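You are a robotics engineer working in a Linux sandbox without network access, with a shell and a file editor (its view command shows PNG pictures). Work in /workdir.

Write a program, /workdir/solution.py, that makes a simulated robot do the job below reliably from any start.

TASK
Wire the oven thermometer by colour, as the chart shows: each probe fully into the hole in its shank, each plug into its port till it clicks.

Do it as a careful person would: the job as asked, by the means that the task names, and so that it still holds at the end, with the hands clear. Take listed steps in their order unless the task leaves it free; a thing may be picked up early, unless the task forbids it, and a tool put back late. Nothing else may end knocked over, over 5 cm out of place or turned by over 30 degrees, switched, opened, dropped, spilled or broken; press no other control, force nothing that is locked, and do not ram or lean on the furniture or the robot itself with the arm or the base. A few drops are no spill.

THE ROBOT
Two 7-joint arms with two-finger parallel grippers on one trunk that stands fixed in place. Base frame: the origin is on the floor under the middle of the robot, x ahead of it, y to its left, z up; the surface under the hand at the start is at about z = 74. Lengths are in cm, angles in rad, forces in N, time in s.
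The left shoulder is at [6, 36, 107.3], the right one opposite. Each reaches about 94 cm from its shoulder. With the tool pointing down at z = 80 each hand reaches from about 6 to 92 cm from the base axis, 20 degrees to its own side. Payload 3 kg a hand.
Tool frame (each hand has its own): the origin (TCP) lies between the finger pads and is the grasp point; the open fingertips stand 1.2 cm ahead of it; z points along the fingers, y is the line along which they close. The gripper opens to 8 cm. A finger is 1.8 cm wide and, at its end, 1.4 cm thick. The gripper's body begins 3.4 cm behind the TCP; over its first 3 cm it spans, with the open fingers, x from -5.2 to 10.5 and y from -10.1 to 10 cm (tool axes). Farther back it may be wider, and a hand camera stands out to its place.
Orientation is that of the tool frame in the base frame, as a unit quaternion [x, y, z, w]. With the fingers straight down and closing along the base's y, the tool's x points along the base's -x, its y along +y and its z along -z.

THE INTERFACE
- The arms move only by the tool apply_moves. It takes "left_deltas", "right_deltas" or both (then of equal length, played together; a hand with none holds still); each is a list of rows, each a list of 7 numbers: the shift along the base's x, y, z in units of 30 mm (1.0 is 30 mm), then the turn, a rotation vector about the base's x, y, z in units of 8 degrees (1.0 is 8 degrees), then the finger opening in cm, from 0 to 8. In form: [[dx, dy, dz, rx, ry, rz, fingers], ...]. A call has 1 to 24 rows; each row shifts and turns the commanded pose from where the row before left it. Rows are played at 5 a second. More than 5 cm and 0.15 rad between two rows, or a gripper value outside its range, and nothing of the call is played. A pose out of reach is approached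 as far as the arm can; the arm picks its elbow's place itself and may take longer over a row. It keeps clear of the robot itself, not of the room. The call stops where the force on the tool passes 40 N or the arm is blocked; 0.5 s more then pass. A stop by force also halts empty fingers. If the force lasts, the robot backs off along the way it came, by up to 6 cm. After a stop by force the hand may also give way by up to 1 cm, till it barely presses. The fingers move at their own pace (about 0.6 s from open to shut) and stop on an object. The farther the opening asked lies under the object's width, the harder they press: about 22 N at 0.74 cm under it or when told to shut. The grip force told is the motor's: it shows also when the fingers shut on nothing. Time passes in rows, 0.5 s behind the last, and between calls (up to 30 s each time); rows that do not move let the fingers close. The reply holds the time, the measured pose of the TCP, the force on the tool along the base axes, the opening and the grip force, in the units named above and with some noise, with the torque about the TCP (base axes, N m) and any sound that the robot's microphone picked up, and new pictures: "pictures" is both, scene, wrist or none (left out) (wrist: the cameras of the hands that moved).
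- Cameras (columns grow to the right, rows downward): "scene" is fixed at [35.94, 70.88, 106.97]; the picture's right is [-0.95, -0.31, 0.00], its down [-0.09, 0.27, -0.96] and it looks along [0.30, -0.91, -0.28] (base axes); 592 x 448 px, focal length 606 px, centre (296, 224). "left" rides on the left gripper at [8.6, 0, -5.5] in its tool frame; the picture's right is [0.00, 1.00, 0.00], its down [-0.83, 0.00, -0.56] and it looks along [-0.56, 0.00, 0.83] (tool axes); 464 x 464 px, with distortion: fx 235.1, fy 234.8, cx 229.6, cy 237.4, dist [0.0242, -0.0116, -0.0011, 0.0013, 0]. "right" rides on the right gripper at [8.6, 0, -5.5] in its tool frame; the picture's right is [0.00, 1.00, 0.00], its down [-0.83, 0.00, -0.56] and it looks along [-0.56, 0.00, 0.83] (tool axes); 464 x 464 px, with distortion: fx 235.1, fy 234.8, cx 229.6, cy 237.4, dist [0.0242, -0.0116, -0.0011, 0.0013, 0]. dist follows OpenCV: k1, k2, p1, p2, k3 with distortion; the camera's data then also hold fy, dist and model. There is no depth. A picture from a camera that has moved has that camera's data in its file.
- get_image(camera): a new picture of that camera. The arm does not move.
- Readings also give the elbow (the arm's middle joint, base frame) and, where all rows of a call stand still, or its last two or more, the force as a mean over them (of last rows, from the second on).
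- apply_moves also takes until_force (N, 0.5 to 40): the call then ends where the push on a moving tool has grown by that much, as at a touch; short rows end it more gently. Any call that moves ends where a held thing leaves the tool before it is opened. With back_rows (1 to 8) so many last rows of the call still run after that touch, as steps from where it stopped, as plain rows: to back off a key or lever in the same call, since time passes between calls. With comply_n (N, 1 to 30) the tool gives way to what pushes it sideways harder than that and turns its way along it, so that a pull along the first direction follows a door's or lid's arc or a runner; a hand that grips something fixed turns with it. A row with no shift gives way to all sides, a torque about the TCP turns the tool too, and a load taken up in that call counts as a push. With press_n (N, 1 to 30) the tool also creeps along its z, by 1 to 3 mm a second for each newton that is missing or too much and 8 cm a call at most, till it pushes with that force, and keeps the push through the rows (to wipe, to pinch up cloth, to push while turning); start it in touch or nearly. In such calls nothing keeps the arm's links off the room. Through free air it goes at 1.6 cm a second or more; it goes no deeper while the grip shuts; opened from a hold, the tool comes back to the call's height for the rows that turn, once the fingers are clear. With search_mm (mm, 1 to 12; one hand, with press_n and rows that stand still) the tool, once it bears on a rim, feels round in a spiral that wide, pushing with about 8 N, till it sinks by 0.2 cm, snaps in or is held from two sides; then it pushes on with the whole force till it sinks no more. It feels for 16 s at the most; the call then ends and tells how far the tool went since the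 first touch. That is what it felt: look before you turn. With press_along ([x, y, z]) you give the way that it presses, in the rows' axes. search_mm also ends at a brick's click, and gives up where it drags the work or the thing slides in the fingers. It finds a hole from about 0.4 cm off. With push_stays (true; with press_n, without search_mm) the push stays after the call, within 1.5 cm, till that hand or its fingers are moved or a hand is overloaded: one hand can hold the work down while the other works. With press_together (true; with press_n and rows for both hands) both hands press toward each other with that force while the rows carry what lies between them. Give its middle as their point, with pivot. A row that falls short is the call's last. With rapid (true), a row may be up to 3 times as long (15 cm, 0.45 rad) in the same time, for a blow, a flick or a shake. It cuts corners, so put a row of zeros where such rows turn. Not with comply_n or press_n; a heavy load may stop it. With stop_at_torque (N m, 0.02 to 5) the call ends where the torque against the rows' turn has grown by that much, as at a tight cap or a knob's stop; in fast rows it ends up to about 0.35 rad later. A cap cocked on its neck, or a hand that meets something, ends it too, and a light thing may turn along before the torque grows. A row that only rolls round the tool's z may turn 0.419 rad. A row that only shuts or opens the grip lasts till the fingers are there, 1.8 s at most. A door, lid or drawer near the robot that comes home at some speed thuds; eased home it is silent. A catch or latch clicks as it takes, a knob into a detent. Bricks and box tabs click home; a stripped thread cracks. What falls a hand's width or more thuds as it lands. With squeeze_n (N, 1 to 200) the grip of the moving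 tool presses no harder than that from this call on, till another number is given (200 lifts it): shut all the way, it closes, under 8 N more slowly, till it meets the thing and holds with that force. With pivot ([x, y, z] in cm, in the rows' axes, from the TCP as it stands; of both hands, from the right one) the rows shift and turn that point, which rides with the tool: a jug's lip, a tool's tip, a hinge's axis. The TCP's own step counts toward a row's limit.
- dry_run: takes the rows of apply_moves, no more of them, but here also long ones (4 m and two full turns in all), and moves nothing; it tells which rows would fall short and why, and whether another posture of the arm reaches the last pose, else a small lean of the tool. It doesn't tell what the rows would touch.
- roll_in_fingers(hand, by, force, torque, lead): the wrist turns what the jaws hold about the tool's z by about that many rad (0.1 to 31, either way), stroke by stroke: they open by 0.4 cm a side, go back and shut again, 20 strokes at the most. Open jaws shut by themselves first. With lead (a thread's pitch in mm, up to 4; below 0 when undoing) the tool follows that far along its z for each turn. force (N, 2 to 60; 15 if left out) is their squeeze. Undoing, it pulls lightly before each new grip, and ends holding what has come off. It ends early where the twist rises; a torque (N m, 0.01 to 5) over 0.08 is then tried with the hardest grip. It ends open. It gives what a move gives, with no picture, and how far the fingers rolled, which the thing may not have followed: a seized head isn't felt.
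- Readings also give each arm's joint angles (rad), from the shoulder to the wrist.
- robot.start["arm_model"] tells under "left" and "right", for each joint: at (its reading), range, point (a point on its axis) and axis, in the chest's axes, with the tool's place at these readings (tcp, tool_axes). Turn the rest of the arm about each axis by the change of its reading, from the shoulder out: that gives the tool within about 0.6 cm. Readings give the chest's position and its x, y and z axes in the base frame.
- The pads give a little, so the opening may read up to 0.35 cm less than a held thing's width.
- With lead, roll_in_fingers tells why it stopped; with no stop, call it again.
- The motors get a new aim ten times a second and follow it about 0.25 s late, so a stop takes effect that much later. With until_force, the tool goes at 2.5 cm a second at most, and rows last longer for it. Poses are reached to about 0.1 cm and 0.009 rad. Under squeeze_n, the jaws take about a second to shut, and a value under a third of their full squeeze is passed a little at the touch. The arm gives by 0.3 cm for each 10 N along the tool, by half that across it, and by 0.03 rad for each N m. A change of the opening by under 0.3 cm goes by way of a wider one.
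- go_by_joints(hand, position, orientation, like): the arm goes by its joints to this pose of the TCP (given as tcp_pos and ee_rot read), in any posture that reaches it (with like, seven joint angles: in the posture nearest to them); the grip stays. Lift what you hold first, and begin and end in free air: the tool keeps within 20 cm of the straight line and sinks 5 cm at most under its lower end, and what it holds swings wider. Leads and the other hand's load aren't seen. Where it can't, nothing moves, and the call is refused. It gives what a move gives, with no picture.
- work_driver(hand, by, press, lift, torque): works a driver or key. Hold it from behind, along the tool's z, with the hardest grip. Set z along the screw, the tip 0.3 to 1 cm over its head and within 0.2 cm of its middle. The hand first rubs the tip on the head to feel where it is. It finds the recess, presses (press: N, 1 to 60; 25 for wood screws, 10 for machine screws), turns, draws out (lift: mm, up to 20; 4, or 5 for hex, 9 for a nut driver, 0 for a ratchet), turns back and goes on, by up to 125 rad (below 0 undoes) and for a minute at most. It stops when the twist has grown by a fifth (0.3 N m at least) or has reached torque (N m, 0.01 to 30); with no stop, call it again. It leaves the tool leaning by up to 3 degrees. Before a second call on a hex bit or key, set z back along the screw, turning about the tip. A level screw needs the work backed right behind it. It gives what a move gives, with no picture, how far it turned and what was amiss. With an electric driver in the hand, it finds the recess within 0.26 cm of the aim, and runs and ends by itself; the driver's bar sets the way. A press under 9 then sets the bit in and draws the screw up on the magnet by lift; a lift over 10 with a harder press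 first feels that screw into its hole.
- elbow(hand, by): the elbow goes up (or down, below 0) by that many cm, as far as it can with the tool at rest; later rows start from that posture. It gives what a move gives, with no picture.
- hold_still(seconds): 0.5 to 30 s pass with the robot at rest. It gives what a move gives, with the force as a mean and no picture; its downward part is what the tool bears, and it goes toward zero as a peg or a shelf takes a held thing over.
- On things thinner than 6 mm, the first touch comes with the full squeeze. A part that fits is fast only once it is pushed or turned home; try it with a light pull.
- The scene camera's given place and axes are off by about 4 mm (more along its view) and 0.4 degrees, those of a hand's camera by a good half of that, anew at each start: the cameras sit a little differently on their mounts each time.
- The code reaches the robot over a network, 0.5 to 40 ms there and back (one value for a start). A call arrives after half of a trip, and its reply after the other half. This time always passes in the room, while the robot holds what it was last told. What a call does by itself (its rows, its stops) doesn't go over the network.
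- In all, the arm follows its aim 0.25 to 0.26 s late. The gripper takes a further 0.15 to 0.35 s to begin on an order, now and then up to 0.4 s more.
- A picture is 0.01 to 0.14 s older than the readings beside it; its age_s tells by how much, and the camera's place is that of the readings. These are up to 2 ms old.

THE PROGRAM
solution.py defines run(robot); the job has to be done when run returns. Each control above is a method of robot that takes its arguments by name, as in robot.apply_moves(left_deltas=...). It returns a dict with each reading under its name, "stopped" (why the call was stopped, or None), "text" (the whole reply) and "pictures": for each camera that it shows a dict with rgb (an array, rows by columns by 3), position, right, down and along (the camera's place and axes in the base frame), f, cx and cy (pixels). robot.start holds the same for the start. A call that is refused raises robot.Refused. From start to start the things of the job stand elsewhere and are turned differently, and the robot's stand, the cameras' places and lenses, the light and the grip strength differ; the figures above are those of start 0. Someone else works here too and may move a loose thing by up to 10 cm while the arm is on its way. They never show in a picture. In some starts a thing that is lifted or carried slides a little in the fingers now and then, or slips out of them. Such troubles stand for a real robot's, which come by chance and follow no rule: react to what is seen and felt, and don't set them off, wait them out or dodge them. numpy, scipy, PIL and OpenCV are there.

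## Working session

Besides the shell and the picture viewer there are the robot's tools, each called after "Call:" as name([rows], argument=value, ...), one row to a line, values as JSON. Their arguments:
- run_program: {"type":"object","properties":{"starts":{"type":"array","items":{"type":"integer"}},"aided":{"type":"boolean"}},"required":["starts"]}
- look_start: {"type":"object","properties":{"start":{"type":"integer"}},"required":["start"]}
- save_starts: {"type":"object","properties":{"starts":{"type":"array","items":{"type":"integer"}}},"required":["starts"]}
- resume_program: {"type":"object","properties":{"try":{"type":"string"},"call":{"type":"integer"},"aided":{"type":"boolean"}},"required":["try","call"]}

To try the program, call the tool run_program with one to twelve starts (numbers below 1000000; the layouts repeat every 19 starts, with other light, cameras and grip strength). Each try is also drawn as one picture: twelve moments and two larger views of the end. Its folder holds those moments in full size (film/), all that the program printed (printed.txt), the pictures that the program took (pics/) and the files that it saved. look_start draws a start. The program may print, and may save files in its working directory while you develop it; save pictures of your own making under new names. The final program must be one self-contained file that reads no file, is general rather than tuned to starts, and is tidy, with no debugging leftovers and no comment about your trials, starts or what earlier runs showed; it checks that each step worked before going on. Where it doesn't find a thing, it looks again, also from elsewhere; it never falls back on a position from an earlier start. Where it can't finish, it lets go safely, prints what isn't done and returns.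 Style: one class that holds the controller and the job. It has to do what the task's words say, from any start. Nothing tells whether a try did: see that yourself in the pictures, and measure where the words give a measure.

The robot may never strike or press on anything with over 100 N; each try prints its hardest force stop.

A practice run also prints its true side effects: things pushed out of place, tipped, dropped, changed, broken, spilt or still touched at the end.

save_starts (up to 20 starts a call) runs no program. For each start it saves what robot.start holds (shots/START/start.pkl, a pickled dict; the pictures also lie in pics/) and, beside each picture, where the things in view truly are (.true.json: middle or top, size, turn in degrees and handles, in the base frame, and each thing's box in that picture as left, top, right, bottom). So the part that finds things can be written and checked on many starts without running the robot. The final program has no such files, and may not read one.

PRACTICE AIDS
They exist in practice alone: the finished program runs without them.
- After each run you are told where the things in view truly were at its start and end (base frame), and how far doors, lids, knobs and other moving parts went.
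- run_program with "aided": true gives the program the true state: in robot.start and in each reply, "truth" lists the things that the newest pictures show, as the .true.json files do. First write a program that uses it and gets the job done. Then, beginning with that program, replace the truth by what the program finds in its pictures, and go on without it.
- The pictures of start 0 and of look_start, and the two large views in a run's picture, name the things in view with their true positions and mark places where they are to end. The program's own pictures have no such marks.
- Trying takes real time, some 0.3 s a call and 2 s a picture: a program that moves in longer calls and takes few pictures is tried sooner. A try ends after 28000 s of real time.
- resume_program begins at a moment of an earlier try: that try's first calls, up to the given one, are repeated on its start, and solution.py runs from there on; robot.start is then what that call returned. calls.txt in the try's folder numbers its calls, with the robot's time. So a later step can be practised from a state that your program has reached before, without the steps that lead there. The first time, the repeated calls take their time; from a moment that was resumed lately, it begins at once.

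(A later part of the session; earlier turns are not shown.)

```bash
cd /workdir && sed -n 780,1060p src/d_job.py
```

```text
                if self.room_between(*path, held) > 2:
                    break
            if self.reaches(hand, [*path, hover, seat]):
                dev("carry", height - self.table, yaw, lane)  # DEV
                arrived = self.move(hand, *path, hover, step=2.2)
                return yaw if arrived and self.reading[hand + "_grip_width"] > 0.9 else None
        return None

    def shed_cord(self, hand, held, yaw, view):
        """Gets the peg's own cord clear of the socket, where the grip would pinch it: by turning the hand, and with an
        outer probe by coming in anew. Gives the heading, or None if the peg was lost, and the hand's newest view."""
        socket = self.socket(held.colour, held.kind)
        aside = cord_aside(view, held.colour, socket)
        if self.is_outer_probe(held):
            side, ahead = SIDE[hand], yaw_of(self.tin()[1])
            gap, ways = 1.45, [(yaw + turn * side, ahead - slant * side, [14, 10, 6]) for turn, slant in ((18, 60), (32, 85))]
        else:
            side = 1 if aside > 0 else -1
            gap, ways = 0.95, [(yaw + 18 * (side * wanted - aside),) for wanted in (2.1, 3.1, -2.1)]
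        tried = [(abs(aside), yaw)]
        for way in ways:
            if tried[-1][0] < gap:
                yaw = self.approach(hand, held, *way)
                if yaw is None:
                    return None, view
                view = self.look(hand)
                tried.append((abs(cord_aside(view, held.colour, socket)), yaw))
                dev("shed", tried)  # DEV
        return (yaw, view) if max(tried) == tried[-1] else (self.approach(hand, held, max(tried)[1]), self.look(hand))

    def draw_out(self, hand, held):
        """Lifts the peg a little; draws a probe forward, out from under any cord that lies across its own."""
        start = at_height(self.pose(hand), self.tcp(hand)[2] + 1.8)
        ends = [(start[0] - heading(start[1]) * far, *start[1:]) for far in (7, 5, 3) if held.kind == "probe"]
        clear = (end for end in ends if self.within_arm(hand, self.high(end)) and self.room_between(start, end, held) > 0.5)
        self.move(hand, start, *itertools.islice(clear, 1), step=1.0)

    def side_view(self, hand, held):
        """A view of the held peg from the side, taken by the other hand, which then goes away again; or None."""
        watcher = other_hand(hand)
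        target = self.tcp(hand) + self.axes(hand) @ held.shoulder
        holder = hand_points(self.pose(hand), 2 * RADIUS)
        start = self.pose(watcher)
        self.opening[watcher] = 8.0
        for turn, away in itertools.product((115, 102, 125, 90, 78, 68), (26, 29, 32)):
            yaw = self.pose(hand)[1] + turn * SIDE[hand]
            rise = np.radians(min({"probe": 22, "plug": 13}[held.kind], turn - 60))
            eye = target + away * (UP * np.sin(rise) - heading(yaw) * np.cos(rise))
            pose = eye - tool_axes(yaw, 24) @ CAMERA_PLACE, yaw, 24
            path = [self.high(pose), pose]
            way = [between(start, path[0], share) for share in np.linspace(0, 1, 8)] + [pose]
            gap = min(cdist(hand_points(on_way, 8), holder).min() for on_way in way)
            if gap > 3.5 and self.clearance(pose, 8, held) > 2 and self.reaches(watcher, path):
                dev("watch", away, turn, gap)  # DEV
                view = self.look(watcher) if self.move(watcher, *path) else None
                self.park(watcher)
                return view
        dev("no watcher")  # DEV
        return None

    def refit_held(self, hand, own, aside, held):
        """How the peg lies in the fingers now, or None if it has slipped too far to be set in."""
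        tcp, axes = self.tcp(hand), self.axes(hand)
        before = changed(held, shoulder=tcp + axes @ held.shoulder, way=axes @ held.way)
        aside and dev_watch(self, hand, held)  # DEV
        peg = aside and fit_held(own, aside, before)
        dev("fitheld", peg and (peg.rating, peg.outline, np.degrees(np.arcsin(np.cross(before.way, peg.way) @ axes[:, 1])), (tip_of(peg) - tip_of(before)) @ np.column_stack([np.cross(axes[:, 1], UP), axes[:, 1], UP]), dev_error(peg)))  # DEV
        if peg and peg.rating > 0.4 and peg.outline > 0.08:
            turn = np.degrees(distance(peg.way, before.way))
            way = unit(before.way + trust(turn, {"probe": 1, "plug": 4}[held.kind]) * (peg.way - before.way))
            peg = changed(peg, way=way, shoulder=peg.shoulder + (peg.way - way) * METAL[held.kind] / 2)
        else:
            peg = refine_peg([own], before, [(before.way, np.zeros(3))], 0.4)
        held = in_tool(peg, tcp, axes)
        pitch = np.degrees(np.arctan2(held.way[0], held.way[2]))
        behind = held.shoulder @ held.way
        dev("held", peg.rating, pitch, behind, self.reading[hand + "_grip_width"])  # DEV
        return held if peg.rating > 0.08 and -14 < pitch - self.LEAN < 9 and behind > 1.55 else None

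    def recheck_socket(self, view, colour, kind, least, error):
        """Corrects the socket's place if the view, with its usual error, shows it this clearly; tells whether it did."""
        known = self.socket(colour, kind)
        place, quality = fit_hole(view, known, 1.2) if kind == "probe" else fit_disc(view, colour, known)
        dev("socket", quality, place - known)  # DEV
        if quality > least:
            known += (place - known) * trust(distance(place, known), error)
        return quality > least

    def aim(self, hand, held, yaw):
        """Brings the tip to just over its socket; tells whether it got there without touching anything."""
        place, yaw, tilt = self.over_socket(held, yaw, 0.3)
        if not self.move(hand, (place + UP * 0.3, yaw, tilt), step=0.5, until_force=4):
            return False
        for _ in range(3):
            self.move(hand, (place, yaw, tilt), until_force=4)
            if np.linalg.norm(self.tip_offset(hand, held)[:2]) < 0.03:
                break
        dev("aimed", self.tip_offset(hand, held))  # DEV
        return True

    def push(self, hand, deep, force, step=0.2):
        """Goes down by at most this much, till the tool pushes with this force; tells whether it met that force."""
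        self.shift(hand, -UP * deep, step=step, until_force=float(max(force - self.force(hand)[2], 2)))
        return bool(self.reading["stopped"])

    def enter(self, hand, held, feel):
        """Lowers the tip into its socket, feeling round by this many mm if it meets the rim; tells whether it is in."""
        probe = held.kind == "probe"
        self.push(hand, self.tip_offset(hand, held)[2] + 1.4, 6 if probe else 3, 0.15)
        depth = -self.tip_offset(hand, held)[2]
        dev("met", self.tip_offset(hand, held)[:2], depth, self.force(hand))  # DEV
        if depth > (0.9 if probe else 0.36):
            return True
        if feel and depth > -0.2:
            self.rest(hand, 5, press_n=13, press_along=[0, 0, -1], search_mm=feel)
            dev("searched", self.tip_offset(hand, held)[:2], -self.tip_offset(hand, held)[2], self.snapped, self.force(hand))  # DEV
        return self.snapped or (1.0 if probe else 0.55) < -self.tip_offset(hand, held)[2] < METAL[held.kind] + 0.5

    def press_home(self, hand, held):
        """Presses the peg down till it snaps in, at last with a higher grip; tells whether it is in its socket.
        One that balked just short of its seat may have a cord under it, and does not count as surely home."""
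        def short():
            return self.tip_offset(hand, held)[2] + METAL[held.kind]

        resisted = balked = False
        for force in (15, 21, 26):
            if short() > (0.15 if self.snapped else -0.85) and not (self.snapped and resisted):
                resisted = self.push(hand, short() + 0.9, force) or self.force(hand)[2] > 4
                balked |= not self.snapped and 0.12 < short() < 0.32
                dev("pushed", self.tip_offset(hand, held)[:2], -self.tip_offset(hand, held)[2], self.snapped, self.force(hand))  # DEV
        if resisted and not self.snapped:
            self.ease_off(hand)
            self.grip(hand, 2.0)
            self.shift(hand, UP * 0.6)
            self.grip(hand, 0.0)
            self.push(hand, 1.6, 26)
            dev("regripped", self.tip_offset(hand, held), self.snapped, self.force(hand))  # DEV
        if resisted or self.snapped:
            self.seated[held.colour, held.kind] = self.snapped and short() < 0.15 and not balked
            self.socket(held.colour, held.kind)[:2] += self.tip_offset(hand, held)[:2]
        return resisted or self.snapped

    def set_in(self, hand, held):
        """Carries the held peg to its socket and presses it in; tells whether it is in."""
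        self.draw_out(hand, held)
        self.snapped = False
        colour, kind = held.colour, held.kind
        feels = {"probe": [0, 0, 0, 2], "plug": [3, 4, 4]}[kind]
        way, placed = self.way_in(hand, held), False
        while feels:
            yaw = self.approach(hand, held, *way)
            if yaw is None:
                break
            own, aside = self.look(hand), self.side_view(hand, held)
            held = self.refit_held(hand, own, aside, held)
            yaw, own = self.shed_cord(hand, held, yaw, own) if held else (None, own)
            if yaw is None:
                break
            seen = (self.recheck_socket(own, colour, kind, 0.7, 0.045)
                    or aside is not None and self.recheck_socket(aside, colour, kind, 0.6, 0.2)
                    or self.recheck_socket(own, colour, kind, 0.5, 0.2))
            if not (seen or placed):
                way, placed = self.way_in(hand, held), True
                if not self.check_sockets(hand, [(colour, kind)]):
                    break
            elif self.aim(hand, held, yaw) and self.enter(hand, held, feels[0]) and self.press_home(hand, held):
                return True
            else:
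                self.shift(hand, UP * (self.HOVER - self.tip_offset(hand, held)[2]), step=1.0)
                way, placed, feels = way[:1], False, feels[1:]
        return False

    def ease_off(self, hand):
        """Gives way till the hand no longer presses on anything."""
        for _ in range(3):
            self.rest(hand, 2)
            dev("ease", self.force(hand))  # DEV
            if np.linalg.norm(self.force(hand)) < 3:
                break
            axes = self.axes(hand)
            give = axes @ (self.force(hand) @ axes * [0.015, 0.015, 0.03])
            self.send(hand, [[*map(float, give / 3), 0.0, 0.0, 0.0, self.opening[hand]]])

    def let_go(self, hand):
        """Leaves the seated peg backward along the fingers."""
        self.ease_off(hand)
        self.grip(hand, 2.3)
        self.shift(hand, -6 * self.axes(hand)[:, 2], step=1.2)

    def put_down(self, hand):
        """Lays what the hand holds flat again, in a free place near where it was."""
        if self.holds(hand):
            places = self.free_places(hand, self.taken)
            place, yaw, tilt = self.take_pose(places[0][1] if places else self.taken)
            self.travel(hand, (place + UP * 5, yaw, tilt), step=2.0)
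            self.lower(hand, (place + UP * 0.05, yaw, tilt), 2.0)
        self.back_away(hand)

    # ------------------------------------------------------------------------------------------ the whole job

    def connect(self, hand, colour, kind):
        self.uncover(hand, colour, kind)
        if kind == "probe":
            self.spread(hand, colour)
        held = self.fetch(hand, colour, kind)
        if held is None:
            return
        self.taken = self.lying.pop((colour, kind))
        if self.set_in(hand, held):
            self.let_go(hand)
        else:
            self.put_down(hand)
        dev("RESULT", colour, kind, (colour, kind) in self.seated, bool(self.seated.get((colour, kind))))  # DEV

    def shares(self):
        """Each hand with its two colours, the inner one first."""
        order = sorted(COLOURS, key=lambda colour: self.holes[colour][1])
        return ("left", order[2:]), ("right", order[1::-1])

    def wire(self):
        """Sets in the pegs that are still loose: the probes from the outside inward, then the plugs the other way."""
        for kind, (hand, colours) in itertools.product(KINDS, self.shares()):
            loose = [colour for colour in colours if (colour, kind) not in self.seated]
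            if loose and self.seated:
                self.opening[hand] = 8.0
                self.check_sockets(hand, [(colour, kind) for colour in loose])
            for colour in loose[::-1] if kind == "probe" else loose:
                for _ in range(3):
                    if (colour, kind) not in self.seated and (kind == "probe" or (colour, "probe") in self.seated):
                        self.connect(hand, colour, kind)

    def review(self):
        """Looks whether the pegs stand in their sockets. Counts those as loose again whose sockets show empty."""
        unseen = set(self.seated)
        for yaw, hand in itertools.product((-15, -45, 15), HANDS[::-1]):
            if unseen:
                self.opening[hand] = 8.0
                middle, back = self.row()
                view = self.look_at(hand, middle + back * 4 + UP * 2, yaw * SIDE[hand], 22, 29)
                unseen = {key for key in unseen if not stands(view, *key, self.socket(*key))}
                dev("review", sorted(unseen))  # DEV
        for key in unseen:
            if self.recheck_socket(self.look_at("left", self.socket(*key), 0, -5, 22), *key, HOLE_MATCH, 0.2):
                del self.seated[key]
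        return unseen

    def report(self, unseen):
        faults = []
        for kind, colour in itertools.product(KINDS, COLOURS):
            if (colour, kind) not in self.seated:
                faults.append(f"the {colour} {kind} is not in")
            elif not self.seated[colour, kind]:
                faults.append(f"the {colour} {kind} is in, but may not be fully home")
            elif (colour, kind) in unseen:
                faults.append(f"the {colour} {kind} snapped home, but was not seen standing at the end")
        print("Not done: " + "; ".join(faults) + "." if faults else "Done: all four probes and plugs are in.")

    def work(self):
        if not (self.find_thermometer() and any(self.calibrate() for _ in range(3))):
            print("Not done: the thermometer and the shanks were not found; nothing was wired.")
            return
        unseen = set()
        try:
            for _ in range(2):
                self.wire()
                unseen = self.review()
                if len(self.seated) == len(KINDS) * len(COLOURS):
                    break
        except self.robot.Refused as refusal:
            print("The robot refused a move:", refusal)
            for hand in HANDS:
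                self.put_down(hand)
        for hand in HANDS:
            self.park(hand)
        self.report(unseen)


def run(robot):
    Wiring(robot).work()
```

```bash
cd /workdir && ls runs | tail -3; ls runs/029_start59; grep -n "" runs/029_start59/printed.txt | sed -n '/fitheld/,$p' | awk 'length<260' | grep -E "pushed|regripped|met|searched|RESULT|ease|held|aimed|short" | tail -50; tail -5 runs/029_start59/printed.txt | cut -c1-400
```

```text
029_start71
029_start74
029_start79
calls.txt
dev.txt
film
film.png
log.pkl
map_031.jpg
map_060.jpg
map_099.jpg
map_126.jpg
map_177.jpg
map_204.jpg
map_248.jpg
map_273.jpg
pics
printed.txt
solution.py
Not done: the green probe is in, but may not be fully home; the blue plug is in, but may not be fully home.
```

```bash
cd /workdir && cat src/b_vision.py src/c_calib.py
```

```text
# ------------------------------------------------------------------------------------------------------ pictures

def make_view(picture, tcp, axes, opening, mount):
    """A hand camera's picture with its geometry, how strongly each pixel shows each colour, and what the hand hides."""
    rgb = np.ascontiguousarray(picture["rgb"], np.float32)
    red, green, blue = np.moveaxis(np.log(cv2.GaussianBlur(rgb, (0, 0), 0.6) + 8), -1, 0)
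    a, b = red - green, green - blue
    tints = {"red": (a - 0.7 * np.abs(b) - 0.15) / 0.85, "yellow": np.minimum(b - 1.5 * a, a + b - 0.3) / 0.7,
             "green": np.minimum(-a, b - 0.5 * a) / 0.8, "blue": (np.minimum(-a, -b) + 0.15) / 0.75}
    given = Rotation.from_matrix(np.column_stack([picture[name] for name in ("right", "down", "along")]))
    view = SimpleNamespace(
        rgb=rgb, warmth=a + b, tint={colour: np.clip(tints[colour], 0, 1) for colour in COLOURS},
        tcp=tcp, tool=axes, given=given.as_matrix(), dist=np.asarray(picture.get("dist", np.zeros(5)), float),
        focal=np.array([picture["f"], picture.get("fy", picture["f"])]), centre=np.array([picture["cx"], picture["cy"]]))
    set_mount(view, mount)
    view.seen = np.ones(rgb.shape[:2], np.float32)
    body = [(x, y, -3.4) for x in (-1.9, 2.1) for y in np.linspace(-10, 10, 9)]
    for part in (body, finger_corners(opening, -1), finger_corners(opening, 1)):
        hide(view, tcp + np.array(part) @ axes.T)
    return view


def finger_corners(opening, side):
    return np.array([(x * wide, side * (opening / 2 + y), z) for x in (-1, 1)
                     for wide, y, z in ((1.0, -0.05, 1.3), (1.0, 1.55, 1.3), (1.3, 0.2, -3.4), (1.4, 2.9, -3.4))])


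def hide(view, corners):
    cv2.fillConvexPoly(view.seen, cv2.convexHull(np.round(project(view, corners)).astype(np.int32)), 0)


def set_mount(view, mount):
    """Places the camera by its mount's error: a shift and a twist in the camera's own axes."""
    view.eye = view.tcp + view.given @ (CAMERA_PLACE @ CAMERA_AXES + mount[:3])
    view.axes = view.given @ Rotation.from_rotvec(mount[3:]).as_matrix()


def project(view, points):
    local = (points - view.eye) @ view.axes
    depth = np.maximum(local[..., 2], 0.05)
    x, y = np.clip(local[..., 0] / depth, -1.6, 1.6), np.clip(local[..., 1] / depth, -1.6, 1.6)
    k1, k2, p1, p2, k3 = view.dist
    r2 = x * x + y * y
    gain = 1 + r2 * (k1 + r2 * (k2 + r2 * k3))
    bent = [x * gain + 2 * p1 * x * y + p2 * (r2 + 2 * x * x), y * gain + p1 * (r2 + 2 * y * y) + 2 * p2 * x * y]
    return view.centre + view.focal * np.stack(bent, -1)


def sample(view, image, points):
    """What `image`, a layer of the view, shows at these points; zero outside the picture."""
    pixels = project(view, points).astype(np.float32)
    rows = pixels.reshape(-1, pixels.shape[-2] if pixels.ndim > 1 else 1, 2)
    values = cv2.remap(image, rows, None, cv2.INTER_LINEAR, borderMode=cv2.BORDER_CONSTANT)
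    return values.reshape(pixels.shape[:-1] + image.shape[2:])


def thin_tint(view, colour, near):
    """How strongly each pixel shows something of this colour that is no wider than a peg near this place."""
    size = int(1.8 * view.focal[0] / distance(view.eye, near)) | 1
    tint = np.maximum(view.tint[colour], 0.3 if colour == "blue" else 0)
    return cv2.morphologyEx(tint, cv2.MORPH_TOPHAT, np.ones((size, size), np.uint8))


def ring_filter(inner, outer, step, size):
    count = int(np.ceil(size / step))
    radius = np.hypot(*np.mgrid[-count:count + 1, -count:count + 1]) * step
    ring = ((radius >= inner) & (radius <= outer)).astype(np.float32)
    return ring / ring.sum()


def peaks(score, apart, least, most):
    """Rows and columns of the highest local maxima."""
    rows, columns = np.nonzero((score >= cv2.dilate(score, np.ones((2 * apart + 1,) * 2, np.uint8))) & (score > least))
    found = []
    for i in np.argsort(-score[rows, columns]):
        if all(max(abs(rows[i] - r), abs(columns[i] - c)) > apart for r, c in found):
            found.append((rows[i], columns[i]))
        if len(found) == most:
            break
    return found


# ---------------------------------------------------------------------------------------------- ports and holes

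def row_pose(places):
    """The middle and direction of a row of four places, and the rank of each along it."""
    middle = places.mean(0)
    way = np.linalg.svd(places - middle)[2][0]
    way = way if way[1] > 0 else -way
    return middle, yaw_of(way), np.argsort(np.argsort(places @ way))


def row_places(middle, yaw, ranks, pitch=PORT_PITCH):
    return middle + np.outer(ranks - 1.5, heading(yaw)) * pitch


def by_colour(places):
    return np.array([places[colour] for colour in COLOURS])


def find_ports(view, table):
    """Searches the whole view for the row of four coloured discs; gives each colour's port, or None."""
    step = 0.2
    grid = level_grid([*view.eye[:2], table + PORT_HEIGHT], 42, step)
    seen = sample(view, view.seen, grid)
    kernel = ring_filter(0.7, 1.0, step, 1.7) - ring_filter(1.4, 1.7, step, 1.7)
    discs = [cv2.filter2D(sample(view, view.tint[colour], grid) * seen, -1, kernel) for colour in COLOURS]
    spots = [[(grid[cell], disc[cell]) for cell in peaks(disc, 5, 0.15, 6)] for disc in discs]
    best, ports = 0, None
    for row in itertools.product(*spots):
        places = np.array([place for place, _ in row])
        ideal = row_places(*row_pose(places))
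        score = sum(value for _, value in row)
        if np.abs(ideal - places).max() < 0.55 and score > best:
            best, ports = score, dict(zip(COLOURS, ideal))
    return ports


def fit_disc(view, colour, middle):
    """The middle of a port's disc from its rim, and the share of the rim that was clear."""
    outward = heading(np.arange(0, 360, 6.0))
    design = np.column_stack([outward[:, :2], np.ones(len(outward))])
    middle, radius, clear = middle.copy(), PORT_RADIUS, 0.0
    for half in (0.5, 0.36, 0.33):
        points = middle + outward[:, None] * (radius + np.linspace(-half, half, 33))[:, None]
        rgb, tint = sample(view, view.rgb, points), sample(view, view.tint[colour], points)
        inside, outside = rgb[:, :3].mean(1), rgb[:, -3:].mean(1)
        contrast = inside - outside
        share = np.einsum("ntc,nc->n", rgb - outside[:, None], contrast) / ((contrast ** 2).sum(1) + 1) / rgb.shape[1]
        rim = (2 * share - 1) * half
        usable = (tint[:, :3].mean(1) > 0.3) & (contrast.max(1) > 25) & (sample(view, view.seen, points).min(1) > 0.5)
        if usable.sum() < 15:
            return middle, 0.0
        weight = usable.astype(float)
        for _ in range(6):
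            shift = np.linalg.lstsq(design * weight[:, None], rim * weight, rcond=None)[0]
            error = rim - design @ shift
            weight = usable / (1 + (error / 0.05) ** 2)
        middle[:2] += shift[:2]
        radius = np.clip(radius + shift[2], PORT_RADIUS - 0.15, PORT_RADIUS + 0.15)
        clear = float(np.mean(usable & (np.abs(error) < 0.06)))
    return middle, clear


def hole_scores(view, middle, reach, step):
    """How well each point of a level square looks like a dark hole in a pale ring."""
    count = int(round(0.62 / step))
    radius = np.hypot(*np.mgrid[-count:count + 1, -count:count + 1]) * step
    pattern = np.select([radius < HOLE_RADIUS, radius < RING_RADIUS], [0, 1], 0.3).astype(np.float32)
    pattern = cv2.GaussianBlur(pattern, (0, 0), 0.065 / step)
    grid = level_grid(middle, reach + count * step, step)
    green = np.ascontiguousarray(sample(view, view.rgb, grid)[..., 1])
    grid = grid[count:-count, count:-count]
    return grid, cv2.matchTemplate(green, pattern, cv2.TM_CCOEFF_NORMED) * (sample(view, view.seen, grid) > 0.5)


def fit_hole(view, guess, reach):
    """The middle of the hole nearest to the guess, and how well it matches."""
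    step = 0.04
    grid, score = hole_scores(view, guess, reach, step)
    row, column = np.array(np.unravel_index(score[1:-1, 1:-1].argmax(), score[1:-1, 1:-1].shape)) + 1
    shift = [np.clip(0.5 * (low - high) / min(low - 2 * top + high, -1e-6), -1, 1) for low, top, high
             in (score[row, column - 1:column + 2], score[row - 1:row + 2, column])]
    return grid[row, column] + step * np.array([*shift, 0]), float(score[row, column])


def hole_spots(view, middle, reach):
    """The holes that the view shows in meat around this place, the plainest first."""
    step = 0.08
    grid, score = hole_scores(view, middle, reach, step)
    meat = cv2.filter2D(sample(view, view.tint["red"], grid), -1, ring_filter(0.6, 1.3, step, 1.3))
    return [grid[cell] for cell in peaks((score * np.clip(meat / 0.12, 0, 1)).astype(np.float32), 6, HOLE_MATCH, 10)]


def find_holes(view, table, ports):
    """The places of the four holes in their row beside the thermometer, or None."""
    near = np.array([*np.mean(list(ports.values()), 0)[:2], table + HOLE_HEIGHT])
    spots = [spot for spot in hole_spots(view, near, 28) if distance(spot, near) > 6.5]
    rows = (np.array(row) for row in itertools.combinations(spots, 4))
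    return next((row for row in rows if np.abs(row_places(*row_pose(row), HOLE_PITCH) - row).max() < 1.0), None)


def ties_shown(view, holes, back):
    """For each colour and each of these holes: how plainly such a tie shows on its shank, with the bone along `back`."""
    ties = holes + back * TIE_DISTANCE + UP * (TIE_HEIGHT - HOLE_HEIGHT)
    band = (ties[:, None, None] + np.linspace(-1.5, 1.5, 16)[:, None, None] * back
            + np.linspace(-0.6, 0.6, 5)[:, None] * np.cross(UP, back))
    shown = [np.ptp(sample(view, view.tint[colour], band).mean(2), axis=1) for colour in COLOURS]
    return np.array(shown) * (sample(view, view.seen, band).min((1, 2)) > 0.5)


def name_holes(views, holes):
    """Gives each colour its hole, by the ties that these views show on the shanks."""
    back = heading(row_pose(holes)[1] - 90)
    shown = sum(ties_shown(view, holes, back) for view in views)
    return dict(zip(COLOURS, holes[linear_sum_assignment(shown, maximize=True)[1]]))


def find_moved_hole(view, colour, holes, back):
    """Searches around a hole's old place for one that is none of the others; of several, takes that with its tie."""
    spots = [spot for spot in hole_spots(view, holes[colour], 13)
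             if all(distance(spot, holes[other]) > 2 for other in COLOURS if other != colour)]
    ways = heading(yaw_of(back) + np.arange(-24.0, 25, 8))
    return max(spots, default=holes[colour],
               key=lambda spot: max(ties_shown(view, spot[None], way)[COLOURS.index(colour), 0] for way in ways))


# ---------------------------------------------------------------------------------------------------------- pegs

def peg_rating(view, colour, kind, shoulders, ways, margin):
    """How well each pose's outline parts the colour from its surroundings: about 1 at the best, 0 for nothing."""
    length = GRIP[kind]
    shoulders, ways = shoulders[:, None], ways[:, None]
    ray = unit(shoulders - ways * length / 2 - view.eye)
    side = unit(np.cross(ways, ray))
    deep = np.cross(side, ways)
    lengthwise = ways / np.maximum((deep * ray).sum(-1, keepdims=True), 0.4)
    tint = view.tint[colour]

    def contrast(points, outward):
        return (sample(view, tint, points - outward * margin) - sample(view, tint, points + outward * margin)).mean(1)

    def face(end, sign, offsets):
        offsets = np.array(offsets)[:, None]
        bulge = -sign * np.sign(((end - view.eye) * ways).sum(-1, keepdims=True)) * np.sqrt(RADIUS ** 2 - offsets ** 2)
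        return end + side * offsets + deep * bulge

    spine = shoulders - ways * np.linspace(0.3, length - 0.3, 6)[:, None]
    flanks = np.array([contrast(spine + sign * side * RADIUS, sign * side) for sign in (-1, 1)])
    front = contrast(face(shoulders, 1, [-0.4, -0.25, 0.25, 0.4]), lengthwise)
    rear = face(shoulders - ways * length, -1, [-0.47, 0.47])
    beyond = np.array([0.5, 0.8, 1.1])[:, None]
    relief = sample(view, tint, shoulders - ways * (length + beyond)) - sample(view, tint, shoulders + ways * beyond)
    longer = sample(view, tint, np.concatenate([shoulders - ways * (length + 1.05) + side * [[-0.33], [0.33]],
                                                shoulders + ways * 0.9 + side * [[-0.33], [0.33]]], 1))
    return (0.22 * flanks.mean(0) + 0.28 * flanks.min(0) + 0.22 * front + 0.16 * contrast(rear, -lengthwise)
            + 0.12 * relief.mean(1) - 0.45 * longer.reshape(-1, 2, 2).min(2).sum(1))


def edge_rating(view, colour, kind, shoulders, ways, margin):
    """How sharp the picture is along each pose's flanks, of grip and metal, where the first pose's aren't hidden."""
    shoulders, ways = shoulders[:, None], ways[:, None]
    side = unit(np.cross(ways, shoulders - view.eye))
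    margin = max(margin - 0.1, 0.8 * distance(shoulders[0, 0], view.eye) / view.focal[0])
    spine = shoulders - ways * np.linspace(0.15, GRIP[kind] - 0.15, 16)[:, None]
    metal = shoulders + ways * np.linspace(0.4, METAL[kind] - 0.4, 10)[:, None]

    def sharpness(points, outward):
        inner, outer = (np.sqrt(sample(view, view.rgb, points + outward * by)) for by in (-margin, margin))
        step = np.linalg.norm(inner - outer, axis=-1)
        return step / (step + 3) * (sample(view, view.seen, points[0] + outward[0] * 0.1) > 0.5)

    rating = 0
    for outward in (side, -side):
        flank = spine + outward * (RADIUS - 0.02)
        inner, outer = (sample(view, view.tint[colour], flank + outward * by) for by in (-margin - 0.1, margin + 0.15))
        rating += (np.clip(2.5 * inner, 0, 1) * np.clip(1.3 - 2 * outer, 0, 1) * sharpness(flank, outward)).mean(1)
        rating += 0.8 * sharpness(metal + outward * METAL_RADIUS, outward).mean(1)
    return rating / 2


def refine_peg(views, peg, freedoms, spread, rate=peg_rating):
    """Moves the peg by ever smaller random steps to where the views rate it best.

    Each freedom is a pair: a shift, and a turn (rotation vector) about the middle of the grip."""
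    shifts, turns = (np.array(part, float) for part in zip(*freedoms))
    chance = np.random.default_rng(0)
    half = GRIP[peg.kind] / 2
    middle, way = peg.shoulder - peg.way * half, peg.way
    for size in spread * 0.72 ** np.arange(9):
        steps = chance.normal(size=(40 * max(3, len(freedoms)), len(freedoms))) * size
        steps[0] = 0
        middles, ways = middle + steps @ shifts, Rotation.from_rotvec(steps @ turns).apply(way)
        rating = np.mean([rate(view, peg.colour, peg.kind, middles + ways * half, ways,
                               max(0.14, 0.6 * size, 0.0075 * distance(middle, view.eye))) for view in views], 0)
        top = np.argsort(-rating)[:6]
        middle, way = middles[top].mean(0), unit(ways[top].mean(0))
    return changed(peg, shoulder=middle + way * half, way=way, rating=float(rating[top].mean()))


def fit_held(own, aside, peg):
    """Places a held peg from the holding hand's view and the other hand's view from the side."""
    still, across = np.zeros(3), own.tool[:, 1]
    deep = np.cross(across, peg.way)
    in_pads = [(deep, still), (still, across * 0.4)]
    near_side = np.sign((aside.eye - own.tcp) @ across)
    hide(aside, own.tcp + finger_corners(2 * RADIUS, near_side) @ own.tool.T)
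    peg = refine_peg([own, aside], peg, [(peg.way, still), *in_pads], 0.5)
    outline = peg.rating
    peg = refine_peg([own], peg, [(peg.way, still)], 0.2)
    peg = refine_peg([own, aside], peg, [*in_pads, (across * 0.5, still), (still, deep * 0.15)], 0.13, edge_rating)
    return changed(peg, outline=outline)


def find_pegs(view, colour, height, middle, reach):
    """All that looks like a level probe or plug of this colour at this height, the best first."""
    step = 0.15
    grid = level_grid([*middle[:2], height], reach, step)
    blobs = cv2.blur(sample(view, view.tint[colour], grid) * sample(view, view.seen, grid), (7, 7))
    yaws, slides = (part.ravel() for part in np.meshgrid(np.arange(0, 360, 10.0), np.arange(-1.8, 1.9, 0.3)))
    ways, still = heading(yaws), np.zeros(3)
    level = [((1, 0, 0), still), ((0, 1, 0), still), (still, UP * 0.5)]
    found = []
    for cell in peaks(blobs, 7, 0.35, 80):
        for kind in KINDS:
            shoulders = grid[cell] + ways * (GRIP[kind] / 2 + slides)[:, None]
            rating = peg_rating(view, colour, kind, shoulders, ways, 0.35)
            best = rating.argmax()
            if rating[best] > 0.3:
                found.append(SimpleNamespace(colour=colour, kind=kind, shoulder=shoulders[best], way=ways[best],
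                                             rating=rating[best]))
    found = sorted(found, key=lambda peg: -peg.rating)[:12]
    pegs = []
    for peg in sorted((refine_peg([view], peg, level, 0.25) for peg in found), key=lambda peg: -peg.rating):
        if all(axis_distance(other, grip_middle(peg)) > 0.9 for other in pegs):
            pegs.append(peg)
    return pegs


def cord_over(view, colour, socket, reach):
    """Whether a view from above shows a cord of this colour within this reach of the socket."""
    offsets = level_grid([0, 0, 0], reach, 0.1).reshape(-1, 3)
    radius = np.linalg.norm(offsets, axis=1)
    near = socket + offsets[(radius > 0.5) & (radius < reach)]
    return np.sum(sample(view, thin_tint(view, colour, socket), near) > 0.35) > 10


def cord_aside(view, colour, socket):
    """How far to the left of the socket the held peg's cord runs down the holding hand's picture, if near."""
    ray = unit(socket - view.eye)
    left = unit(np.cross(UP, ray))
    rises, offsets = np.arange(-1, 4.6, 0.25), np.arange(-4, 4.05, 0.1)
    tint = sample(view, view.tint[colour], socket + rises[:, None, None] * np.cross(ray, left) + offsets[:, None] * left)
    flanks = np.maximum(tint[:, :-10], tint[:, 10:])
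    ridge = np.tanh(np.maximum(tint[:, 5:-5] - flanks, 0) / 0.15) * (tint[:, 5:-5] > (0.72 if colour == "red" else 0.4))
    through = -ridge
    for order in (1, -1):
        total = np.zeros(ridge.shape[1])
        for row, best in zip(ridge[::order], through[::order]):
            total = row + maximum_filter1d(total, 5)
            best += total
    path = offsets[5:-5][through.argmax(1)]
    dev("trace", through.max() / len(rises), path[[0, 4, 8, 12, 16, 20]])  # DEV
    return min(path[(rises > -0.3) & (rises < 1.1)], key=abs) if through.max() > 0.7 * len(rises) else np.inf


def stands(view, colour, kind, socket):
    """Whether the view shows a peg's grip upright over the socket. From steep above, a port's disc would too; and as
    meat may pass for a red grip, an open hole must not show."""
    side = unit(np.cross(UP, socket - view.eye))
    heights = np.arange({"probe": 0.3, "plug": 1.7}[kind], GRIP[kind], 0.2)
    offsets = np.linspace(-0.8, 0.8, 9)[:, None, None] + np.array([-0.3, 0.3])[:, None]
    points = socket + side * offsets[..., None] + UP * heights[:, None]
    shown = (sample(view, view.tint[colour], points).min(1) > 0.3).mean(1).max()
    return shown > 0.5 and unit(view.eye - socket)[2] < 0.8 and fit_hole(view, socket, 2.5)[1] < HOLE_MATCH


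def changed(peg, **fields):
    return SimpleNamespace(**{**vars(peg), **fields})


def grip_middle(peg):
    return peg.shoulder - peg.way * GRIP[peg.kind] / 2


def tip_of(peg):
    return peg.shoulder + peg.way * METAL[peg.kind]


def tail_of(peg):
    return peg.shoulder - peg.way * (GRIP[peg.kind] + RELIEF)


def axis_distance(peg, points):
    """How far the points are from the peg's axis, taken from its tip to the end of its relief."""
    along = np.clip((points - peg.shoulder) @ peg.way, -GRIP[peg.kind] - RELIEF, METAL[peg.kind])
    return np.linalg.norm(points - peg.shoulder - along[..., None] * peg.way, axis=-1)


# --------------------------------------------------------------------------------------------------- calibration

def fit_mounts(views, ports, holes):
    """Finds both cameras' mounting errors together with the ports and holes, from several views with each hand.

    Gives the mounts, the ports and the holes, or None where the views do not agree."""
    middle, yaw, ranks = row_pose(by_colour(ports))
    first = state = np.concatenate([np.zeros(12), middle, [yaw], *by_colour(holes)])
    pull = np.concatenate([[0.7, 0.7, 0.7, 30, 30, 30] * 2, np.full(16, 0.02)])
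    taken = [view for hand in HANDS for view in views[hand]]

    def marks(values):
        for hand, mount in zip(HANDS, values[:12].reshape(2, 6)):
            for view in views[hand]:
                set_mount(view, mount)
        return np.vstack([row_places(values[12:15], values[15], ranks), values[16:].reshape(4, 3)])

    def errors(values):
        points = marks(values)
        misses = (np.array([project(view, points) for view in taken]) - pixels)[found]
        heights = points[4:, 2] - points[0, 2] - HOLE_HEIGHT + PORT_HEIGHT
        return np.concatenate([misses.ravel(), (values - first) * pull, heights * 2])

    for stage in range(3):
        points = marks(state)
        pixels, found = np.zeros((len(taken), 8, 2)), np.zeros((len(taken), 8), bool)
        for i, view in enumerate(taken):
            rough = (find_ports(view, points[0, 2] - PORT_HEIGHT) if stage == 0 else None) or dict(zip(COLOURS, points))
            fits = [fit_disc(view, colour, rough[colour]) for colour in COLOURS]
            fits += [fit_hole(view, hole, 1.1) for hole in points[4:]]
            pixels[i] = project(view, np.array([place for place, _ in fits]))
            steep = unit(view.eye - points)[:, 2] > 0.5
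            found[i] = steep & (np.array([quality for _, quality in fits]) > [0.8] * 4 + [0.6 if stage else 2] * 4)
        if found.sum() < 2 * len(taken) or stage and found[:, 4:].sum(0).min() < 3:
            return None
        state = least_squares(errors, state, loss="soft_l1", f_scale=0.25, x_scale=np.clip(0.2 / pull, 0, 0.5)).x
    misses = np.abs(errors(state)[:2 * found.sum()])
    if np.percentile(misses, 85) > 0.5:
        return None
    points = marks(state)
    dev("fit", found.sum(1), np.percentile(misses, [50, 85, 100]), state[:12] * np.tile([1, 1, 1, 57, 57, 57], 2))  # DEV
    return dict(zip(HANDS, state[:12].reshape(2, 6))), dict(zip(COLOURS, points[:4])), dict(zip(COLOURS, points[4:]))
```

```bash
cd /workdir && grep -nE "pushed|regripped|met |searched|RESULT|ease|held|aimed|short|fitheld" runs/029_start59/dev.txt | cut -c1-220 | tail -62; tail -32 runs/029_start59/calls.txt | cut -c1-200
```

```text
15:[53 102s] pushed [-0.01 -0.02] 3.67 True [-1.2 -0.2  1.4]
16:[54 102s] ease [-0.6  0.4 -0.8]
17:[56 105s] RESULT red probe True True
23:[76 141s] fitheld (0.54 0.54 1.71 [-0.12 -0.02  0.05] err[ 0.05 -0.01  0.1 ] tilt0 yaw113.0)
24:[76 141s] held 0.54 46.34 2.87 1.14
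36:[87 152s] aimed [0.   0.01 0.28]
37:[88 155s] met [-0.06 -0.03] 1.36 [0.3 0.  0.8]
38:[89 159s] pushed [-0.04 -0.01] 3.55 True [ 0.1 -0.6  0.7]
39:[90 160s] ease [-0.6 -0.1  1.5]
40:[92 163s] RESULT yellow probe True True
46:[115 206s] fitheld (0.64 0.19 1.48 [-0.01  0.04  0.14] err[0.1  0.   0.08] tilt1 yaw78.0)
47:[115 206s] held 0.64 46.17 2.86 1.14
50:[117 209s] aimed [ 0.01 -0.01  0.23]
51:[118 212s] met [ 0.04 -0.03] 1.29 [-0.8 -0.2  1.5]
52:[119 215s] pushed [ 0.05 -0.03] 3.53 True [-0.2 -0.7  1.3]
53:[120 216s] ease [-0.1 -1.1  0.1]
54:[122 219s] RESULT blue probe True True
64:[154 275s] fitheld (0.68 0.60 1.62 [0.   0.06 0.01] err[ 0.14  0.03 -0.03] tilt1 yaw96.0)
65:[154 275s] held 0.68 46.11 3.06 1.15
68:[158 279s] aimed [0.03 0.01 0.32]
69:[159 282s] met [0.03 0.04] 1.29 [-0.3 -1.5  0.6]
70:[160 286s] pushed [0.06 0.06] 3.45 False [0.4 0.5 0.3]
71:[161 288s] short right ([65.26  1.69 82.11] 5.96 46.45) ([65.25  1.71 82.99] 5.96 47.12) (1.62 1.31 -1.02 1.76 1.82 0.19 -0.50)
72:[161 288s] pushed [0.13 0.08] 3.61 True [-2.   1.4 18.9]
73:[162 288s] ease [-0.8  0.3 18.5]
74:[164 290s] ease [ 2.7  1.1 10.2]
75:[166 292s] ease [3.9 0.4 5.8]
76:[169 296s] RESULT green probe True False
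83:[192 336s] fitheld (0.45 0.47 3.99 [-0.17  0.07  0.09] err[ 0.06 -0.04  0.04] tilt1 yaw-150.0)
84:[192 336s] held 0.45 47.00 1.84 1.12
87:[195 339s] aimed [-0.01 -0.01  0.22]
88:[196 341s] met [0.02 0.01] 0.08 [-0.3  1.6  0.6]
89:[197 345s] searched [0.01 0.05] 1.35 True [ 0.2 -0.2  0.3]
90:[198 346s] ease [ 1.4 -1.   0.7]
91:[200 349s] RESULT yellow plug True True
101:[232 404s] fitheld (0.52 0.53 -1.00 [-0.08  0.07  0.02] err[-0.08  0.06 -0.04] tilt1 yaw-152.0)
102:[232 404s] held 0.52 44.83 1.82 1.13
105:[236 409s] aimed [-0.06 -0.11  0.31]
106:[237 410s] met [-0.1  -0.02] 0.09 [1.1 1.2 0.6]
107:[238 414s] searched [-0.01  0.09] 1.41 True [ 0.1 -0.6  0.6]
108:[239 415s] ease [0.3 0.1 0.3]
109:[241 417s] RESULT red plug True True
115:[263 455s] fitheld (0.51 0.52 -0.32 [0.13 0.03 0.04] err[ 0.05  0.14 -0.04] tilt1 yaw-27.0)
116:[263 455s] held 0.51 44.97 1.94 1.16
119:[266 458s] aimed [0.02 0.02 0.28]
120:[267 460s] met [0.04 0.08] 0.15 [-0.6  1.   0.6]
121:[268 463s] searched [0.03 0.11] 1.39 True [0.6 2.1 0.6]
122:[269 464s] ease [ 1.1 -0.2  0.4]
123:[271 467s] RESULT green plug True True
128:[288 495s] fitheld (0.51 0.31 9.13 [-0.38  0.06  0.16] err[0.04 0.11 0.07] tilt1 yaw149.0)
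129:[288 495s] held 0.51 52.72 1.74 1.12
132:[291 499s] aimed [ 0.02 -0.01  0.33]
133:[292 500s] met [0.03 0.01] -0.11 [0.6 0.1 0.5]
134:[293 504s] searched [-0.18 -0.17] 0.73 False [0.4 0.7 2.3]
135:[294 506s] pushed [-0.18 -0.18] 0.77 False [-0.2 -0.3 -0.4]
136:[295 508s] pushed [-0.13 -0.23] 0.98 False [ 0.5 -0.6 -1.2]
137:[296 510s] short right ([55.91  2.77 78.08] 62.62 50.54) ([55.93  2.79 79.13] 62.64 51.12) (-0.05 0.96 0.56 2.17 -0.44 -0.54 -0.49)
138:[296 510s] pushed [-0.09 -0.18] 1.24 True [-3.5 -3.2 20.1]
139:[297 511s] ease [-3.7 -3.  20.5]
140:[299 512s] ease [ 3.   4.5 10. ]
141:[301 514s] ease [0.9 3.5 5.6]
142:[304 518s] RESULT blue plug True False
280 481.7 s apply_moves
281 482.6 s apply_moves
282 482.6 s dry_run
283 487.5 s apply_moves
284 488.2 s apply_moves
285 488.3 s dry_run
286 491.4 s apply_moves
287 492.1 s apply_moves
288 495.4 s apply_moves
289 497.5 s apply_moves
290 498.2 s apply_moves
291 498.9 s apply_moves
292 500.2 s apply_moves
293 504.4 s apply_moves
294 505.9 s apply_moves
295 508.0 s apply_moves
296 509.9 s apply_moves
297 510.8 s apply_moves
298 511.5 s apply_moves
299 512.4 s apply_moves
300 513.1 s apply_moves
301 514.0 s apply_moves
302 514.7 s apply_moves
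303 516.4 s apply_moves
304 518.1 s apply_moves
305 521.5 s apply_moves
306 522.2 s apply_moves
307 525.6 s apply_moves
308 529.9 s go_by_joints
309 533.2 s apply_moves
310 533.9 s apply_moves
311 537.2 s apply_moves
```

```bash
cd /workdir && cat tools/moved.py | head -40; cat tools/dev.py; cat tools/brief.py
```

```text
exec(open('/workdir/tools/lib.py').read())
for run in map(int,sys.argv[1:]):
    for d in sorted(glob.glob(f'/workdir/runs/{run:03d}_*')):
        L=pickle.load(open(d+'/log.pkl','rb')); first={};last={}
        for e in L:
            for t in e['truth'] or []:
                if 'centre' in t: first.setdefault(t['name'],t); last[t['name']]=t
        out=[]
        for n,t in first.items():
            if any(k in n for k in('probe','plug')): continue
            dd=distance(t['centre'],last[n]['centre']); dy=wrapped((last[n].get('yaw') or 0)-(t.get('yaw') or 0)); dt=(last[n].get('tilt') or 0)-(t.get('tilt') or 0)
            if dd>0.3 or abs(dy)>3 or abs(dt)>3: out.append(f'{n[:12]} {dd:.1f}cm {dy:.0f}deg tilt{dt:.0f}')
        e=L[10]; p=L[-1]['ports']; h=[x for x in L if x['holes']][5]['holes']
        print(d.split('/')[-1], 'yport-rhole',(p['yellow']-h['red'])[:2].round(1), 'gport-bhole',(p['green']-h['blue'])[:2].round(1), '|', '; '.join(out))


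# ======================================================================== development only
import pickle, time, traceback, sys
np.set_printoptions(precision=2, suppress=True, linewidth=220)
DEV = SimpleNamespace(log=[], truth={}, calls=0, job=None, out=None, maps=0)
CAP = 1500
def dev_held(job, hand, view, peg):
    DEV.log[-1]['held'] = peg
def dev_watch(job, hand, held):
    tcp, axes = job.tcp(hand), job.axes(hand)
    DEV.log[-1]['watch'] = changed(held, shoulder=tcp + axes @ held.shoulder, way=axes @ held.way)
def _fmt(a):
    if isinstance(a, (float, np.floating)): return f"{a:.2f}"
    if isinstance(a, (tuple, list)): return "(" + " ".join(_fmt(x) for x in a) + ")"
    return str(a)
def dev(*a):
    t = DEV.job.reading["time"] if DEV.job else 0
    DEV.out.write(f"[{DEV.calls} {t:.0f}s] " + " ".join(_fmt(x) for x in a) + "\n"); DEV.out.flush()
def dev_view(job, hand, reply):
    DEV.log.append(dict(call=DEV.calls, tag=sys._getframe(2).f_code.co_name + "<" + sys._getframe(3).f_code.co_name, cam=hand, pic=reply["pictures"][hand], truth=reply.get("truth"),
                        read={k: v for k, v in reply.items() if k not in ("pictures", "text", "truth")}, mount=job.mount[hand].copy(),
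                        table=job.table, ports=job.ports and {k: v.copy() for k, v in job.ports.items()}, holes=job.holes and {k: v.copy() for k, v in job.holes.items()}, seated=set(job.seated), lying=dict(job.lying)))
def dev_error(peg):
    t = DEV.truth.get(peg.colour + " " + peg.kind)
    if t is None: return ""
    c = peg.shoulder - peg.way * (0.7 if peg.kind == "probe" else 1.1)
    return f"err{c - t['centre']} tilt{t['tilt']} yaw{t['yaw']}"
def dev_calibrated(job):
    dev("calibrated table", job.table, job.row()[0], np.array(list(job.holes.values())).ravel())
def dev_map(job, view):
    im = np.ascontiguousarray(sample(view, view.rgb, job.map_grid)[..., ::-1].astype(np.uint8))
    im[job.clutter] = im[job.clutter] // 2 + np.array([100, 0, 100], np.uint8); c = job.cords.any(-1); im[c] = im[c] // 2 + 120
    for p in job.lying.values():
        a, b = [tuple(((p.shoulder + p.way * k - job.map_grid[0, 0])[:2] / job.MAP_STEP).astype(int)) for k in (METAL[p.kind], -GRIP[p.kind])]
        cv2.line(im, a, b, (0, 0, 0), 1)
    cv2.imwrite(f"map_{DEV.calls:03d}.jpg", im)
class Spy:
    def __init__(s, robot): s._r = robot
    def __getattr__(s, name):
        f = getattr(s._r, name)
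        if name in ("start", "Refused"): return f
        def call(**kw):
            DEV.calls += 1
            if DEV.job.reading['time'] > CAP: raise RuntimeError('time cap')
            rep = f(**kw)
            if rep.get("truth") is not None and rep.get("pictures"):
                for t in rep["truth"]:
                    o = DEV.truth.get(t["name"])
                    if o and "centre" in t and any(k in t["name"] for k in ("shank", "thermometer")) and distance(o["centre"], t["centre"]) > 0.6: dev("MOVED", t["name"], np.subtract(t["centre"], o["centre"]))
                    DEV.truth[t["name"]] = t
            if rep.get("stopped") and "until_force" not in kw and "press_n" not in kw: dev("STOP", rep["stopped"][:200])
            heard = [l for l in rep["text"].split("\n") if "heard" in l]
            if heard and "snap" not in heard[0]: dev("HEARD", heard)
            return rep
        return call
def run(robot):
    DEV.out = open("dev.txt", "w")
    DEV.job = job = Wiring(Spy(robot))
    try:
        job.work()
    except Exception:
        print(traceback.format_exc()[-300:]); DEV.out.write(traceback.format_exc())
    finally:
        dev("end cpu", time.process_time())
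        pickle.dump(DEV.log, open("log.pkl", "wb"))
import sys,glob,re
for d in sorted(glob.glob(f'/workdir/runs/{int(sys.argv[1]):03d}_*')):
    if len(sys.argv)>2 and not d.endswith('start'+sys.argv[2]): continue
    print('==',d.split('/')[-1]); row=[]
    for l in open(d+'/dev.txt'):
        l=l.rstrip(); k=l.split()[2] if l.startswith('[') and len(l.split())>2 else ''
        n=re.findall(r'-?\d+\.?\d*',l.split('] ',1)[-1]); c=l.split()[0][1:] if l else ''
        if k=='found': w=l.split(); row.append(f"{c}:{w[3][0]}{w[4][1]} {w[6]}"+(' CROWD' if max(map(float,re.search(r'crowding \[(.*?)\]',l).group(1).split()))>.4 else '')+(' NOTFLAT' if 'flat False' in l else ''))
        elif k=='relocate': row.append('reloc'+('' if ' True ' in l else 'FAIL')+n[-1])
        elif k=='took': row.append(f'took{n[0]}')
        elif k=='held': row.append(f'p{float(n[1])-45:+.1f}b{n[2]}')
        elif k=='fitheld': row.append('fit'+(f'{n[0]}/{n[1]}/{n[2]}' if n else 'None'))
        elif k=='watch': row.append(f'W{n[0]}/{abs(float(n[1])):.0f}/{float(n[2]):.0f}')
        elif k=='aimed': row.append(f'aim{(float(n[0])**2+float(n[1])**2)**.5:.2f}')
        elif k=='ahead': row.append(f'{c}:AHEAD'+(f'{float(n[0]):.1f}({float(n[1]):.0f},{float(n[2]):.0f})' if n else 'None'))
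        elif k=='socket': row.append(f'sock{n[0]}/{(float(n[1])**2+float(n[2])**2)**.5:.2f}')
        elif k=='met': row.append(f'met{n[2]}')
        elif k in('searched','pushed','pressed'): row.append(f'{k[:4]}({(float(n[0])**2+float(n[1])**2)**.5:.2f},{n[2]},{float(n[-1]):.0f}N)')
        elif k=='RESULT': print(' '.join(row),l.split()[1],'' if l.endswith('True True') else 'FAILED '+l[-12:]); row=[]
        elif k in('fit','crowding','posture'): pass
        elif k in('lift','carry'): row.append(k[0].upper()+'/'.join('%.0f'%float(x) for x in n))
        elif k=='ease': row.append('e%.0f'%sum(float(x)**2 for x in n)**.5)
        elif k=='calibrated': print('table',n[0])
        elif k=='trace': row.append(f'T{n[2]}' if float(n[0])>.73 else 'T-')
        elif k=='uncover': row.append('' if l.endswith('()') else '<'+l+'>')
        elif k=='depth': row.append('depth')
        else: row.append('<'+l[:int(sys.argv[3]) if len(sys.argv)>3 else 130]+'>')
    print(' '.join(row))
```

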